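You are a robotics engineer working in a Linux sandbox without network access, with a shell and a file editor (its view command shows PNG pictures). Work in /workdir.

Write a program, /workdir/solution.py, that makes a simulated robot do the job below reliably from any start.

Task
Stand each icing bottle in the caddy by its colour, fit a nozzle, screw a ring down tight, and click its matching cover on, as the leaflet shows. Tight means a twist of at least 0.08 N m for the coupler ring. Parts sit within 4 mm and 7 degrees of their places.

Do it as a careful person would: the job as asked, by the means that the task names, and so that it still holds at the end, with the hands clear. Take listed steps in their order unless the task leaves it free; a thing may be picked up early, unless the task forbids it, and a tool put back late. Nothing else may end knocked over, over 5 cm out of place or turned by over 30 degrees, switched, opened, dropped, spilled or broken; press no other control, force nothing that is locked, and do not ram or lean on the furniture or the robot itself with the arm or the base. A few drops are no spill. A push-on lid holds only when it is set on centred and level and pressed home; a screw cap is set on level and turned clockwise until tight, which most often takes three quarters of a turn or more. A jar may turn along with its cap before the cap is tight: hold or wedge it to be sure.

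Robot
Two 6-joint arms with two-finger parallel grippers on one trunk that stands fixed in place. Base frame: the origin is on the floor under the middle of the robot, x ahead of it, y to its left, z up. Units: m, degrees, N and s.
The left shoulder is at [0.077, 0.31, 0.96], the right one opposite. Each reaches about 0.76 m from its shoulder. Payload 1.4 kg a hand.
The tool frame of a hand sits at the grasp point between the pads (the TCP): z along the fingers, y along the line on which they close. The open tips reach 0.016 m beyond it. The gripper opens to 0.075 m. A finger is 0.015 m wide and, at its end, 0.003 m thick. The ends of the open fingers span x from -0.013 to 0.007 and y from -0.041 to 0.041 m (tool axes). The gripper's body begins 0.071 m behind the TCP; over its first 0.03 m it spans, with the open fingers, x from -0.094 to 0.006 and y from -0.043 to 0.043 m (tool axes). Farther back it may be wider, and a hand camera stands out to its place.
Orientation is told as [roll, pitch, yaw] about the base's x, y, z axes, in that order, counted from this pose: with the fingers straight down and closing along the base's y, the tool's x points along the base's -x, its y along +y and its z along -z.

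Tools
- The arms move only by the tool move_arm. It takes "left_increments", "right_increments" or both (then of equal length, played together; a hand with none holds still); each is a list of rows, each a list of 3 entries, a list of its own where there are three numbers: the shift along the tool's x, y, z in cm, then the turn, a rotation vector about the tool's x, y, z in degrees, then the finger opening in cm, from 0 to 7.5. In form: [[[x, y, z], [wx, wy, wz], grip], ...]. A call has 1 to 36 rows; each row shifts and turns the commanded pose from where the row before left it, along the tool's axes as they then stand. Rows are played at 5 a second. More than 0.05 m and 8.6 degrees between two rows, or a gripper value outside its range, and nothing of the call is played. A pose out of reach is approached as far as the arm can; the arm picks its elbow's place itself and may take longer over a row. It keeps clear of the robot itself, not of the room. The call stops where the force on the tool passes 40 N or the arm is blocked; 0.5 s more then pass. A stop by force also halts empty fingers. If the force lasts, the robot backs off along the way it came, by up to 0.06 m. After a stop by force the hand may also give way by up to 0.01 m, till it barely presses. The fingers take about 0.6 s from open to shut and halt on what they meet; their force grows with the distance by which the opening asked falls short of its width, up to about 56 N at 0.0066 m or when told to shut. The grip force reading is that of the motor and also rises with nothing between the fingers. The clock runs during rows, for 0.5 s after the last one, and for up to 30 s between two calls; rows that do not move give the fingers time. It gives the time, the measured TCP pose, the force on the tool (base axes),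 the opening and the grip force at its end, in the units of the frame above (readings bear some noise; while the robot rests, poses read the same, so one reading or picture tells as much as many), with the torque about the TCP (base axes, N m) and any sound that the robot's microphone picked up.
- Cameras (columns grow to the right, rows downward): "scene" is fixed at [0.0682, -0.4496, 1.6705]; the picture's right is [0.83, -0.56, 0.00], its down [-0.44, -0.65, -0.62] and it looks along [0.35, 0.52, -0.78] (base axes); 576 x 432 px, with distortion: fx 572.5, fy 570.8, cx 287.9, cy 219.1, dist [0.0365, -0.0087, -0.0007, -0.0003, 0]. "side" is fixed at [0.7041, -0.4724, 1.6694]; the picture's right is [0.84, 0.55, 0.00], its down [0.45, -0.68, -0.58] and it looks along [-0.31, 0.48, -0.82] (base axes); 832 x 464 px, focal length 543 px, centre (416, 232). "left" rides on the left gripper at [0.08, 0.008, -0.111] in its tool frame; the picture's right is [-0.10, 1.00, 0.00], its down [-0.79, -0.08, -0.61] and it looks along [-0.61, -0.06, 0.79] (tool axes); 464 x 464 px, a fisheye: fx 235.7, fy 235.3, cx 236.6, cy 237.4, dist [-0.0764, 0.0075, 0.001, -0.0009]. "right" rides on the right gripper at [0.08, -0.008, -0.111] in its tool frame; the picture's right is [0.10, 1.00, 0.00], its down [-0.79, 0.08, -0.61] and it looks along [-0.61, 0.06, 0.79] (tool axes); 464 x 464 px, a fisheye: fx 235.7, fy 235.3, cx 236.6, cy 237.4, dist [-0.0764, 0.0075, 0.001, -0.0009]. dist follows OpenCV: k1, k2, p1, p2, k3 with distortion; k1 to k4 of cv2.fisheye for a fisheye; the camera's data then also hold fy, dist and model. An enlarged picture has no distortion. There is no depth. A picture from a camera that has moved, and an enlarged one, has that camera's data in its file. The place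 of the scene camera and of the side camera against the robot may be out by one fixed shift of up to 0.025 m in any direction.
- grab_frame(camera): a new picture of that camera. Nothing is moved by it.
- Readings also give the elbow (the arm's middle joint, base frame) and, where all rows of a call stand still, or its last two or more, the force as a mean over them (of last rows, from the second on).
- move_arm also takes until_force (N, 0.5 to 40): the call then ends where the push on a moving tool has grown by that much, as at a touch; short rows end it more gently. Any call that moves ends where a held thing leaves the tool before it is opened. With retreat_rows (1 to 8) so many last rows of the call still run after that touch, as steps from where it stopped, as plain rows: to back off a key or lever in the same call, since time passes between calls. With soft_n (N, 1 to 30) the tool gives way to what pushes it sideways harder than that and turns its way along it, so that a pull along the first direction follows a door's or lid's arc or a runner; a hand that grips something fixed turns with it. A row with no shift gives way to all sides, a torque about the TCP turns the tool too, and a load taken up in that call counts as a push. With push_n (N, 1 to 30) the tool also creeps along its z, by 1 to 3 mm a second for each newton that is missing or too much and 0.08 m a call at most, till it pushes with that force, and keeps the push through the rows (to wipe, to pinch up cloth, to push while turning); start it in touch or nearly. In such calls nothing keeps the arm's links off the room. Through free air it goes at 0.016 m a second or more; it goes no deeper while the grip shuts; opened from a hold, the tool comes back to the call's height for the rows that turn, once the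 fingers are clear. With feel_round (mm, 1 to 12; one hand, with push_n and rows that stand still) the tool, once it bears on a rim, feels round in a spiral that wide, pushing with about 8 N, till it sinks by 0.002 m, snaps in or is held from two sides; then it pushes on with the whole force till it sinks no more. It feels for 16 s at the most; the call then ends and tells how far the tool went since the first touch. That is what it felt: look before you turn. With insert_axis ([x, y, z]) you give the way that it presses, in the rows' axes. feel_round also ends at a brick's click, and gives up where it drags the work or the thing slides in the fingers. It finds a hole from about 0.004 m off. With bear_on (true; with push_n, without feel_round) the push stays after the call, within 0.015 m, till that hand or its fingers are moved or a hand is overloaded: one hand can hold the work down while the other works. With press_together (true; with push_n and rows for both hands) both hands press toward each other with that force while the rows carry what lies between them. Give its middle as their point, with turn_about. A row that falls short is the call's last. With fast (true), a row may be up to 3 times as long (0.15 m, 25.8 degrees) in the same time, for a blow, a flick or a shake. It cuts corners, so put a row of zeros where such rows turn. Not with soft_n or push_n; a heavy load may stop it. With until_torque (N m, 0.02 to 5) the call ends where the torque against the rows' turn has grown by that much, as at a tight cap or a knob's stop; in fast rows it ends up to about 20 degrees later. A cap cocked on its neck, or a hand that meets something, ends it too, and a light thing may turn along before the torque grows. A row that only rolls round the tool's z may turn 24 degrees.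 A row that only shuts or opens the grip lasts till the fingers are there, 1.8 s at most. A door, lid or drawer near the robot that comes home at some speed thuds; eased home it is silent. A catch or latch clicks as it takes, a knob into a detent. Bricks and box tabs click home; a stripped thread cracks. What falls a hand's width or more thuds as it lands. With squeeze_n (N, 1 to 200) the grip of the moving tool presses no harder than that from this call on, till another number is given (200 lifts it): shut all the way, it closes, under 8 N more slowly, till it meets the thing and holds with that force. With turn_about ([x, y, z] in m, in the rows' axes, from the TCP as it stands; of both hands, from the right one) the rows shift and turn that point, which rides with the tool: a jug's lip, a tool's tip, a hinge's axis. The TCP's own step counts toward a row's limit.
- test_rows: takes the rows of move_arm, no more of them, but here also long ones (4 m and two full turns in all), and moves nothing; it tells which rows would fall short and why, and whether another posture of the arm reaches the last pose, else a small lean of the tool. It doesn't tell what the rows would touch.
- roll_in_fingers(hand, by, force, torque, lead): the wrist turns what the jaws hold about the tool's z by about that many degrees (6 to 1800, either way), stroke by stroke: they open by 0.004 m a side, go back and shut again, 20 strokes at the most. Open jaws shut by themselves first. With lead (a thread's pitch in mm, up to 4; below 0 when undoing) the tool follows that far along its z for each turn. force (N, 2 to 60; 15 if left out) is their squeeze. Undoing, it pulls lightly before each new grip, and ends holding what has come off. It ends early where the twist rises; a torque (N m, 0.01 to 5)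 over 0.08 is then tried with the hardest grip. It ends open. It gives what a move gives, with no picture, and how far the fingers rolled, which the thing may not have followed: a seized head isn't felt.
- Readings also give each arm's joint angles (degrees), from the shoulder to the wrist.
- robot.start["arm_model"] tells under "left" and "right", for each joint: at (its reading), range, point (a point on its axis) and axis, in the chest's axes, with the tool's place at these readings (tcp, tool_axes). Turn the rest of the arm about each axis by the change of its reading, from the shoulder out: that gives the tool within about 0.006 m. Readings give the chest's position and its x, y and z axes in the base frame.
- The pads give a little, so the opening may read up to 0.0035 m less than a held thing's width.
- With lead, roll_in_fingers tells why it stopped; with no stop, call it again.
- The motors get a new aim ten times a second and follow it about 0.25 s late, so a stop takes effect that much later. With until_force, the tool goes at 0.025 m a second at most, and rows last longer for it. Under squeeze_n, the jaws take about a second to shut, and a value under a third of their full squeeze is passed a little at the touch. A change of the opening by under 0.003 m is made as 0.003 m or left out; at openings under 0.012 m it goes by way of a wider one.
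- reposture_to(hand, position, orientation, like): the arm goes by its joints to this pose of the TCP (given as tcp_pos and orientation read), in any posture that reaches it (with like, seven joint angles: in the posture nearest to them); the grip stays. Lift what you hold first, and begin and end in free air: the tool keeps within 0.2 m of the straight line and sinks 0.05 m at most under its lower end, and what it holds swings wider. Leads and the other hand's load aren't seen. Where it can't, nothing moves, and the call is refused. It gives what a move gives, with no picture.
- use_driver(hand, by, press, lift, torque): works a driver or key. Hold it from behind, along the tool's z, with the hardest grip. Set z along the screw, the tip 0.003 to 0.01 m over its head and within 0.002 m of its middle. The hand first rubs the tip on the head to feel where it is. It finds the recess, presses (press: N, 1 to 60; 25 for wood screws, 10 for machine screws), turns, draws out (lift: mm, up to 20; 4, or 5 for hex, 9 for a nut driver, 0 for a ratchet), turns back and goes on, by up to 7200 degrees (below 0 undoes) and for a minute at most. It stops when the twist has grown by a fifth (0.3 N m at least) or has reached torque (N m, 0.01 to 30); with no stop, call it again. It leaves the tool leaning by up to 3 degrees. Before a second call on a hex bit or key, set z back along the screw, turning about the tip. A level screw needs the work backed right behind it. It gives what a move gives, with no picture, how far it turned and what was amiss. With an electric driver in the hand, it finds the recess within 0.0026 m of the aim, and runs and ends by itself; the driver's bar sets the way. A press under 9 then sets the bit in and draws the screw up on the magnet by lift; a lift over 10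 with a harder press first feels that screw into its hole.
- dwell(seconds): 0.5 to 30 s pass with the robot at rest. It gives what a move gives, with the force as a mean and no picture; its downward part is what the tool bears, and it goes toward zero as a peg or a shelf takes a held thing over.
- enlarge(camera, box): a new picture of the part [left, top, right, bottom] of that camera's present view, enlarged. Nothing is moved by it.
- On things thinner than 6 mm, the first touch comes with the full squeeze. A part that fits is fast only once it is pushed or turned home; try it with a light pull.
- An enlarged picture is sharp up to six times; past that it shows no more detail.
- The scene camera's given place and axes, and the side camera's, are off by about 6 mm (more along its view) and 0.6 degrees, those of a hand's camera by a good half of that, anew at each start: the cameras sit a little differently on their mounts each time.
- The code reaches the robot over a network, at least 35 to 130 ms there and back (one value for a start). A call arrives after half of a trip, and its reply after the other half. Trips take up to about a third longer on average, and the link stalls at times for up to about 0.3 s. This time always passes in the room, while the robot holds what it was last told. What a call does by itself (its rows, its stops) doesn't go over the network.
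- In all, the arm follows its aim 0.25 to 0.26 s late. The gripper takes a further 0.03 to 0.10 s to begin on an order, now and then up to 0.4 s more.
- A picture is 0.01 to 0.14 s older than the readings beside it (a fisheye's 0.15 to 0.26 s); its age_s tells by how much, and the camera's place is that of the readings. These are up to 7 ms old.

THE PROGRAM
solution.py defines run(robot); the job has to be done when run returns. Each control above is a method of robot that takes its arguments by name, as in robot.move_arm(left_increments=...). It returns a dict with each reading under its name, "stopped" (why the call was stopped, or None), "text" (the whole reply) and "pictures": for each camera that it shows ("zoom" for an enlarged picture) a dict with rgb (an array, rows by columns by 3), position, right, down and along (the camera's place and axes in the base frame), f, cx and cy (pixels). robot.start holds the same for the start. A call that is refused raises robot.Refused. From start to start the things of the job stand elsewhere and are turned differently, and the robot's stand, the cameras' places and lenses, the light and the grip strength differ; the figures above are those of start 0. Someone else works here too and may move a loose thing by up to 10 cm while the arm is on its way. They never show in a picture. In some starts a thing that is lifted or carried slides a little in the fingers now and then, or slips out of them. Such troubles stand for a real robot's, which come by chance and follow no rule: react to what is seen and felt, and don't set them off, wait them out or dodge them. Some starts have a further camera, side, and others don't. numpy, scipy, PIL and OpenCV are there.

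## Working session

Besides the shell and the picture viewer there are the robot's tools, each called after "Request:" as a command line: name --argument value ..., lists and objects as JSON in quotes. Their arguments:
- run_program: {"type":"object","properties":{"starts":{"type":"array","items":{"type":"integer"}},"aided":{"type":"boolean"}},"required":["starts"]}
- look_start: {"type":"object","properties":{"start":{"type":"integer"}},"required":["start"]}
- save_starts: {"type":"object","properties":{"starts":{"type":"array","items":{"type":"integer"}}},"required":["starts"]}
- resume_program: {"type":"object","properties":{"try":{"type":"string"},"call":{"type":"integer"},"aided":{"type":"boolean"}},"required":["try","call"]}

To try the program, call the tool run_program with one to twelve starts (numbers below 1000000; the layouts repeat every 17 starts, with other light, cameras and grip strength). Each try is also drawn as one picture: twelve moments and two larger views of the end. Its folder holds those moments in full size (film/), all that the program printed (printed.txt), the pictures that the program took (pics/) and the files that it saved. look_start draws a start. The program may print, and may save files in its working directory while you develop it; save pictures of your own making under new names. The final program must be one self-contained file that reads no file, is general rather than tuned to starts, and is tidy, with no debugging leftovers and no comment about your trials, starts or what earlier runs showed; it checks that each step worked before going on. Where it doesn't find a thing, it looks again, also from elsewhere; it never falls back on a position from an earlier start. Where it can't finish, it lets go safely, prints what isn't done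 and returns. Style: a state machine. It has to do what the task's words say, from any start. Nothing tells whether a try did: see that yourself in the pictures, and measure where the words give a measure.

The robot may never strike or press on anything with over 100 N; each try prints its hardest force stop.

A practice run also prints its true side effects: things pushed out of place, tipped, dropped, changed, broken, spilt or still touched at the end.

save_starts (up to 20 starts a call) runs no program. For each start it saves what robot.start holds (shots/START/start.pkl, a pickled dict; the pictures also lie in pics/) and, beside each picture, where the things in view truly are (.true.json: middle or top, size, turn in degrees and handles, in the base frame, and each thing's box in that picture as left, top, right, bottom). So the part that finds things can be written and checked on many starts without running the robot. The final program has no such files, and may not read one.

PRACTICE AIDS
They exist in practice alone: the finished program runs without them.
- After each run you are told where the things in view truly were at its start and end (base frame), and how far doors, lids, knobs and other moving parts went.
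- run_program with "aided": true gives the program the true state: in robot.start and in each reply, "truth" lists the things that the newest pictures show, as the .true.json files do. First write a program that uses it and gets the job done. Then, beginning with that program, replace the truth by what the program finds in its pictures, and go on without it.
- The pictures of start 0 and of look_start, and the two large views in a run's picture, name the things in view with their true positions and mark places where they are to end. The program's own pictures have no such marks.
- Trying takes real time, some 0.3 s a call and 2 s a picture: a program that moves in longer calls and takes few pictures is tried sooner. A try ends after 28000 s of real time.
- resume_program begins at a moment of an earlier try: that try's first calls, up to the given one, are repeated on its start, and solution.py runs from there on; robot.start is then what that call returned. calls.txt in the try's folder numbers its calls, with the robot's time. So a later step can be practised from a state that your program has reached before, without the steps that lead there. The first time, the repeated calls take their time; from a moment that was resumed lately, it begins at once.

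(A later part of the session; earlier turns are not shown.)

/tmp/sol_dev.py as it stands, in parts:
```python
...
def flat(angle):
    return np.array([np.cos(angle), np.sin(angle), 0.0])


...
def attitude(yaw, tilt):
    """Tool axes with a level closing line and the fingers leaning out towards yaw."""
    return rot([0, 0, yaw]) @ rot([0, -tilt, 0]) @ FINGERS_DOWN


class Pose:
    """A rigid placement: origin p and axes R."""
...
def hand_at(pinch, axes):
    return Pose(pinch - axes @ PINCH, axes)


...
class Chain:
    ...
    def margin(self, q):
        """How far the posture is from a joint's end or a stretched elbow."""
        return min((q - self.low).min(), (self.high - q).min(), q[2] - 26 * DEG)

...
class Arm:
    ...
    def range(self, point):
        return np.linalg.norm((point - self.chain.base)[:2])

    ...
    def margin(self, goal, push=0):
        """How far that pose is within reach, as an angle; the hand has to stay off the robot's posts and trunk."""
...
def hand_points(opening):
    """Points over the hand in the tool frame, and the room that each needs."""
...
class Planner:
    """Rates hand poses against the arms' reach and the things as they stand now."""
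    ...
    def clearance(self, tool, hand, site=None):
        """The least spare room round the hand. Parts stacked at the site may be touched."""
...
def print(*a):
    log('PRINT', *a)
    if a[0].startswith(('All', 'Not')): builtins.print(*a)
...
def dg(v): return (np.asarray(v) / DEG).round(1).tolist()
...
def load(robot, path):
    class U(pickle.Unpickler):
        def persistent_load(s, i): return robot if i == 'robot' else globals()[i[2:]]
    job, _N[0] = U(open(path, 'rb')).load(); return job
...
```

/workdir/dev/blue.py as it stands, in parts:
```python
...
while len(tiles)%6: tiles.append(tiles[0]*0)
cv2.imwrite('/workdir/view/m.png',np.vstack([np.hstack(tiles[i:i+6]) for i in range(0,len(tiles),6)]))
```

```bash
cd /workdir; cmp solution.py /tmp/final_v1.py && echo same; mkdir -p keep; cp solution.py keep/final_v1.py; cp -r src keep/src_v1; sed -n 1,60p runs/029_start215/calls.txt | awk '{printf "%s:%s:%s ",$1,$2,substr($4,1,1)}'; echo; ls runs/029_start215/pics | grep png | sort -n | head -30 | tr '\n' ' '; ls runs/029_start222/pics | grep png | sort -n | head -60 | tr '\n' ' '
```

```text
same
1:3.1:m 2:5.9:m 3:7.0:d 4:7.0:g 5:12.2:m 6:13.3:d 7:13.3:g 8:17.4:m 9:20.2:m 10:21.2:d 11:21.3:g 12:26.0:m 13:28.4:m 14:29.5:d 15:29.6:g 16:32.2:m 17:33.2:d 18:33.4:g 19:36.6:m 20:37.8:d 21:37.8:g 22:41.0:m 23:43.8:m 24:44.9:d 25:44.9:g 26:45.2:e 27:46.8:m 28:47.9:d 29:47.9:g 30:48.6:e 31:51.4:m 32:52.4:d 33:52.5:g 34:53.3:e 35:59.2:m 36:60.2:d 37:60.3:g 38:60.6:e 39:66.9:m 40:68.9:m 41:70.0:d 42:70.0:g 43:71.8:m 44:72.9:d 45:73.0:e 46:74.0:m 47:75.0:m 48:75.9:m 49:76.9:m 50:77.9:m 51:78.8:m 52:79.8:m 53:80.9:d 54:80.9:e 55:82.0:m 56:82.7:m 57:84.7:m 58:86.0:m 59:87.1:d 60:87.2:e 
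000_left.png 000_right.png 000_scene.png 000_side.png 005_left.png 009_left.png 014_right.png 019_left.png 023_left.png 027_left.png 032_right.png 033_zoom.png 036_right.png 037_zoom.png 041_right.png 042_zoom.png 046_right.png 047_zoom.png 052_left.png 056_zoom.png 066_zoom.png 073_zoom.png 079_left.png 083_left.png 087_left.png 090_left.png 094_left.png 097_left.png 101_left.png 105_left.png 000_left.png 000_right.png 000_scene.png 000_side.png 005_left.png 009_left.png 014_right.png 018_right.png 019_zoom.png 023_right.png 024_zoom.png 029_left.png 033_zoom.png 043_zoom.png 051_zoom.png 055_left.png 060_zoom.png 061_zoom.png 067_zoom.png 068_zoom.png 082_zoom.png 083_zoom.png 088_left.png 092_zoom.png 102_zoom.png 109_zoom.png 113_left.png 118_zoom.png 119_zoom.png 124_zoom.png 125_zoom.png 140_zoom.png 141_zoom.png 146_left.png 149_zoom.png 159_zoom.png 166_zoom.png 171_left.png 175_left.png 178_left.png 181_zoom.png 191_zoom.png 198_zoom.png 201_left.png 206_zoom.png 207_zoom.png 212_zoom.png 213_zoom.png 227_zoom.png 228_zoom.png 233_left.png 236_zoom.png 246_zoom.png 252_zoom.png 256_left.png 260_zoom.png 261_zoom.png 266_zoom.png 267_zoom.png 282_zoom.png 
```

```bash
cd /workdir; cat > dev/pm.py <<'E'
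# pm.py run from to [size]: montage of a run's own pictures
import glob,cv2,numpy as np,os,sys
d=glob.glob(f'/workdir/runs/{sys.argv[1]}/pics')[0];a,b=map(int,sys.argv[2:4]);n=int((sys.argv+[300])[4]);c=1800//n
fs=sorted([f for f in os.listdir(d) if f.endswith('png') and a<=int(f.split('_')[0])<=b],key=lambda f:int(f.split('_')[0]));t=[]
for f in fs:
    im=cv2.resize((255*(cv2.imread(d+'/'+f)[::-1,::-1]/255.)**.7).astype(np.uint8),(n,n),interpolation=cv2.INTER_AREA);cv2.putText(im,f[:-4],(3,14),0,.5,(0,255,255));t.append(im)
while len(t)%c:t.append(t[0]*0)
cv2.imwrite('/workdir/view/m.png',np.vstack([np.hstack(t[i:i+c]) for i in range(0,len(t),c)]))
E
python3 dev/pm.py 029_start215 52 112 300; cp view/m.png view/a.png; python3 dev/pm.py 029_start222 146 201 200; sed -n 60,100p runs/029_start215/calls.txt | awk '{printf "%s:%s:%s ",$1,$2,substr($4,1,1)}'
```

```text
60:87.2:e 61:89.7:m 62:90.5:m 63:92.0:m 64:93.1:d 65:93.2:g 66:95.4:m 67:96.5:d 68:96.6:g 69:99.7:m 70:100.7:d 71:100.8:g 72:103.5:m 73:104.5:d 74:104.6:g 75:107.7:m 76:108.7:d 77:108.8:g 78:112.2:m 79:113.2:d 80:113.4:g 81:116.5:m 82:117.5:d 83:117.6:g 84:121.4:m 85:122.4:d 86:122.5:g 87:126.2:m 88:127.2:d 89:127.3:g 90:131.4:m 91:132.4:d 92:132.5:g 93:135.9:m 94:137.0:d 95:137.0:g 96:141.0:m 97:142.1:d 98:142.2:g 99:145.5:m 100:146.6:d 
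```

View /workdir/view/a.png

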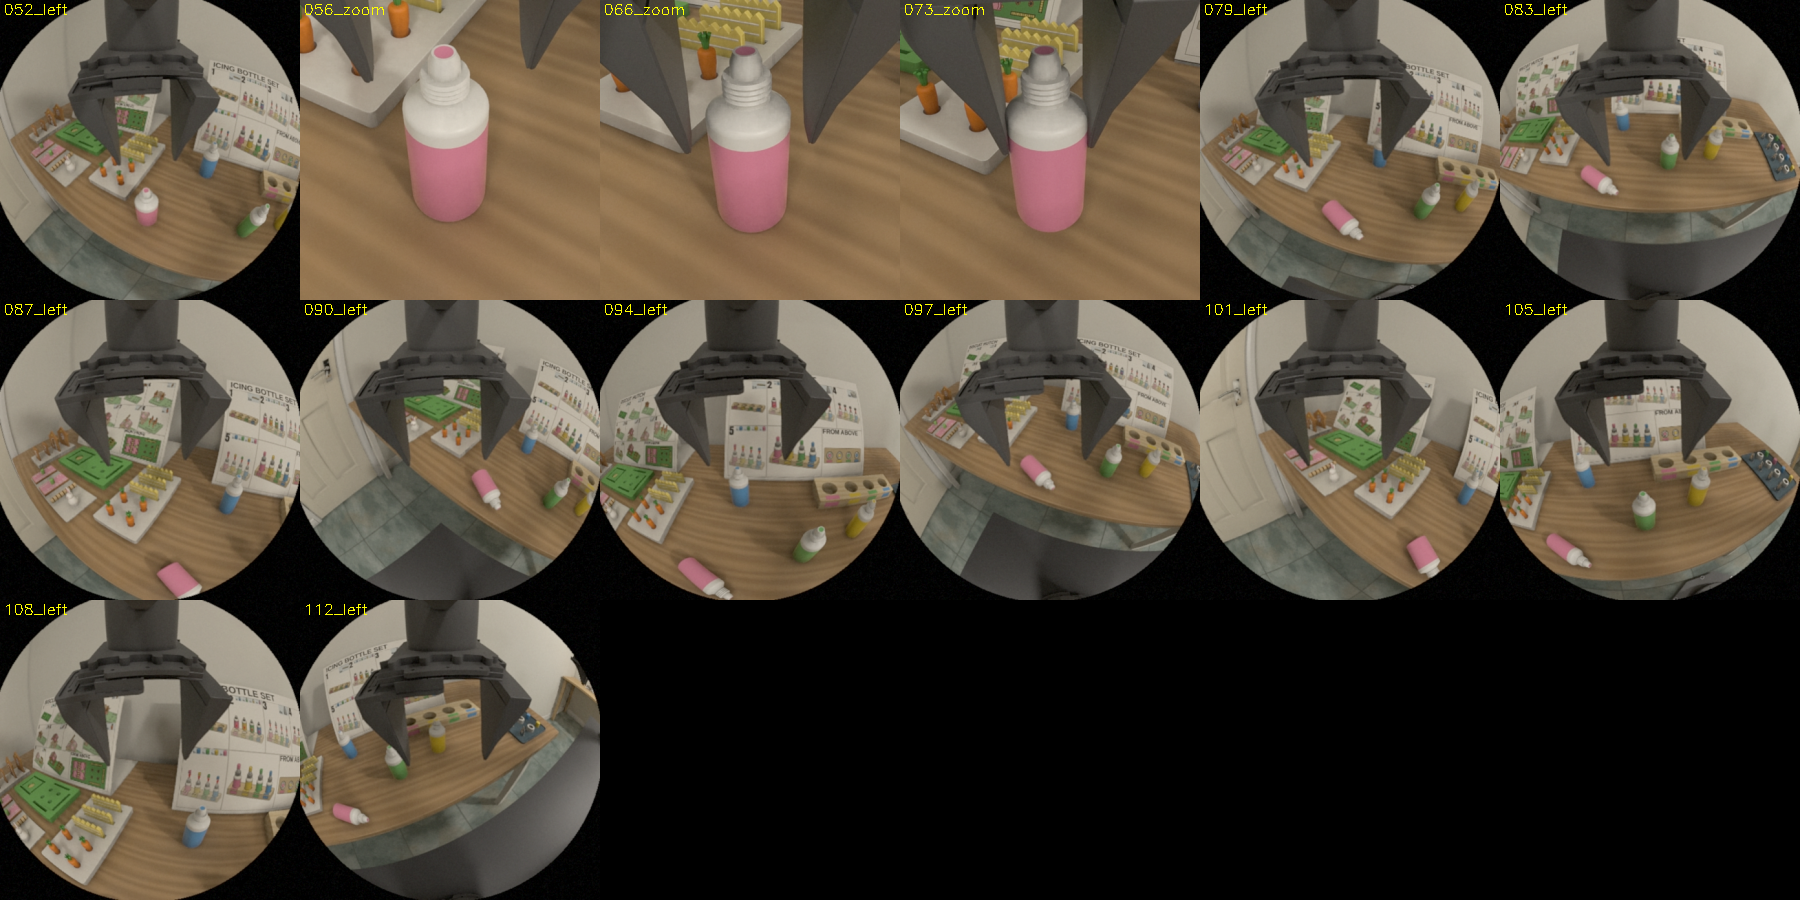

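View /workdir/view/m.png

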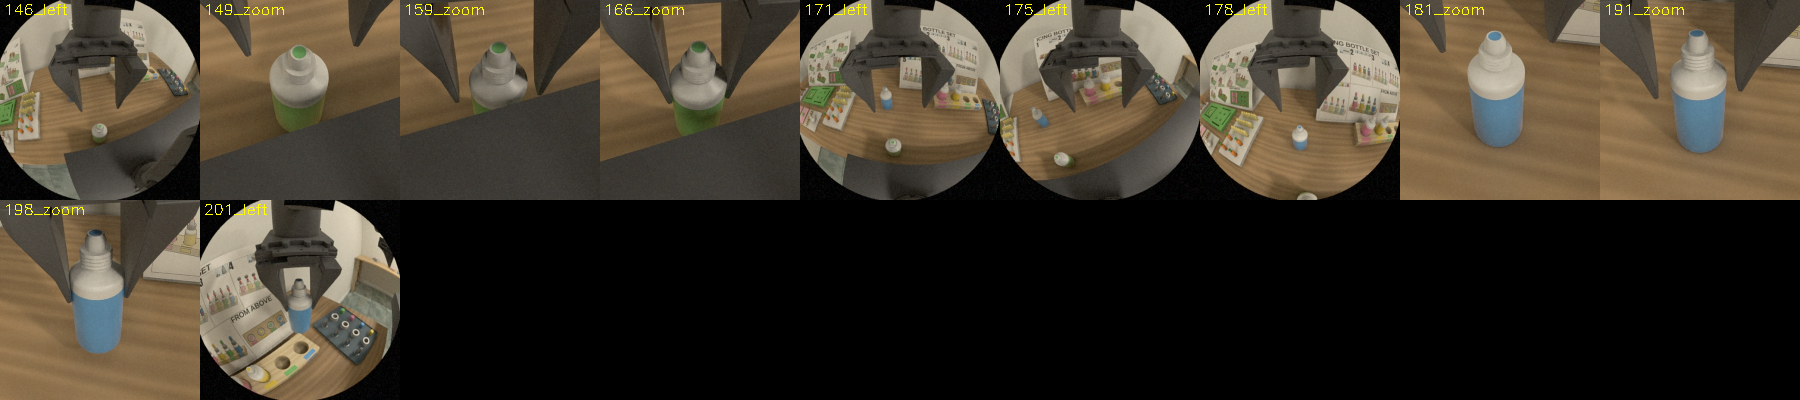

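```bash
cd /workdir/dev; cat > /tmp/k.py <<'E'
import sys;sys.path.insert(0,'/workdir/dev')
from rp import *
MM,DEG=S.MM,S.DEG
job=S.load(object(),sorted(glob.glob('/workdir/runs/027_start130/ck/*_choose.ck'))[1]);w=job.world;a=w.left
print(S.dg(a.chain.low),S.dg(a.chain.high))
P=S.Planner(w);P.solids=[(S.PLATE,S.Pose())]
sw=np.arange(-180,181,20);print('     ',*[f'{s:8d}' for s in sw[2:-2]])
for z,op in ((.759,.053),(.752,.032),(.79,.053)):
  hand=S.hand_points(op)
  for r in (.22,.3,.38,.46,.54,.62):
    p=np.r_[a.chain.base[:2]+r*S.flat(-.2)[:2],z];out=[]
    for s in sw[2:-2]:
        ok=[t for t in range(-60,64,4) for T in [S.hand_at(p,S.attitude((s*DEG-.2),t*DEG))] if a.margin(T)>2*DEG and P.clearance(T,hand)>0]
        out.append(f'{min(ok):4d}{max(ok):4d}' if ok else '       -')
    print(f'{z-.74:.3f} {r}'[1:].ljust(9),*out)
E
python3 /tmp/k.py
```

```text
[-148.0, -88.0, 2.0, -88.0, 2.0, -118.0] [173.0, 118.0, 175.0, 88.0, 178.0, 118.0]
          -140     -120     -100      -80      -60      -40      -20        0       20       40       60       80      100      120      140
.019 0.22        -  -12   8  -40  28  -40  48  -40  40  -40   0  -40  -8  -40  -8  -40  -8  -40  -8  -40  12  -40  48  -40  28  -28   4        -
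.019 0.3         -  -40   4  -40  32  -40  48  -40  48  -40  48  -36  48  -32  36  -36  48  -40  48  -40  48  -40  48  -40  32  -40   4        -
.019 0.38        -  -40   4  -40  36  -40  48  -36  48  -24  48  -20  48  -20  48  -20  48  -24  48  -36  48  -40  48  -40  36  -40   0        -
.019 0.46        -  -40   0  -40  40  -36  48  -16  48   -8  48   -4  48   -4  48   -4  48   -8  48  -16  48  -36  48  -40  40  -40   0        -
.019 0.54        -  -40   0        -        -   16  48   16  48   16  48   16  48   16  48   16  48   20  48        -        -  -40  -4        -
.019 0.62        -        -        -        -        -   40  48   36  48   32  48   36  48   40  48        -        -        -        -        -
.012 0.22        -  -12   8  -36  28  -36  44  -36  40  -36   0  -36  -8  -36 -12  -36 -12  -36  -8  -36  12  -36  44  -36  28  -28   4        -
.012 0.3         -  -36   4  -36  32  -36  44  -36  44  -36  44  -36  44  -36  36  -36  44  -36  44  -36  44  -36  44  -36  32  -36   4        -
.012 0.38        -  -36   4  -36  36  -36  44  -36  44  -28  44  -20  44  -20  44  -20  44  -28  44  -36  44  -36  44  -36  36  -36   0        -
.012 0.46        -  -36   0  -36  40  -36  44  -16  44   -8  44   -4  44   -4  44   -4  44   -8  44  -16  44  -36  44  -36  40  -36   0        -
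.012 0.54        -  -36   0        -        -   16  44   16  44   16  44   16  44   16  44   16  44   16  44        -        -  -36  -4        -
.012 0.62        -        -        -        -        -   40  44   36  44   32  44   36  44   40  44        -        -        -        -        -
.050 0.22        -  -16   8  -40  28  -56  48  -56  40  -52  12  -48  12  -44  12  -48  12  -52  12  -56  12  -56  48  -56  28  -28   4        -
.050 0.3         -  -52   4  -56  32  -56  56  -48  60  -40  60  -32  60  -32  36  -32  60  -40  60  -48  60  -56  56  -56  32  -56   4        -
.050 0.38        -  -56   4  -56  36  -52  60  -32  60  -24  60  -20  60  -16  60  -20  60  -24  60  -32  60  -52  60  -56  36  -56   0        -
.050 0.46        -  -56   0  -56  40  -32  60  -12  60   -8  60   -4  60   -4  60   -4  60   -8  60  -12  60  -32  60  -56  40  -56   0        -
.050 0.54        -  -56   0        -        -   20  60   16  60   16  60   16  60   16  60   16  60   20  60        -        -  -56  -4        -
.050 0.62        -        -        -        -        -   40  60   36  60   32  60   36  60   40  60        -        -        -  -56 -56        -
```

```bash
cd /workdir && cmp solution.py keep/final_v1.py && wc -l src/*.py solution.py
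```

```text
   200 src/a_base.py
   534 src/b_vision.py
   152 src/c_filter.py
   188 src/d_arm.py
   246 src/e_world.py
   227 src/f_plan.py
   531 src/g_job.py
  2078 solution.py
  4156 total
```

```bash
cd /workdir && cat dev/blue.py && python3 dev/blue.py 029 212:.453,-.093 213:.513,-.012 214:.547,-.002 215:.512,.006 216:.466,-.019 220:.439,.139 221:.544,.194 222:.419,-.009 223:.554,.015 226:.518,.06 227:.608,-.15 244:.605,-.147 && ls runs/029_start215 runs/029_start215/film
```

```text
# blue.py batch: last close picture that shows the blue stack, per run
import sys,glob,json,os,cv2,numpy as np
blue=dict(a.split(':') for a in sys.argv[2:])
tiles=[]
for run in sorted(glob.glob(f'/workdir/runs/{sys.argv[1]}_*')):
    s=run.split('start')[-1]; x,y=map(float,blue[s].split(','));P=np.array([x,y,.852])
    fs=sorted(glob.glob(run+'/pics/*_zoom.json'),key=lambda f:-int(os.path.basename(f).split('_')[0]))
    got=0
    for f in fs:
        d=json.load(open(f));R=np.array([d['right'],d['down'],d['along']]);l=R@(P-d['position']);u=l[:2]/l[2]*d['f']+[d['cx'],d['cy']]
        im=cv2.imread(f[:-4]+'png')
        if l[2]>0 and (u>60).all() and (u<im.shape[0]-60).all():
            h=.05*d['f']/l[2];M=np.array([[-130/h,0,130+u[0]*130/h],[0,-130/h,130+u[1]*130/h]])
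            t=(255*(cv2.warpAffine(im,M,(260,260),flags=cv2.INTER_CUBIC)/255.)**.7).astype(np.uint8);cv2.putText(t,s+' '+os.path.basename(f).split('_')[0],(3,14),0,.5,(0,255,255));tiles.append(t);got+=1
            if got==2:break
while len(tiles)%6: tiles.append(tiles[0]*0)
cv2.imwrite('/workdir/view/m.png',np.vstack([np.hstack(tiles[i:i+6]) for i in range(0,len(tiles),6)]))
runs/029_start215:
calls.txt
film
film.png
pics
printed.txt
solution.py

runs/029_start215/film:
00_0s.png
01_51s.png
02_101s.png
03_169s.png
04_272s.png
05_424s.png
06_685s.png
07_844s.png
08_1038s.png
09_1280s.png
10_1575s.png
11_1891s.png
```

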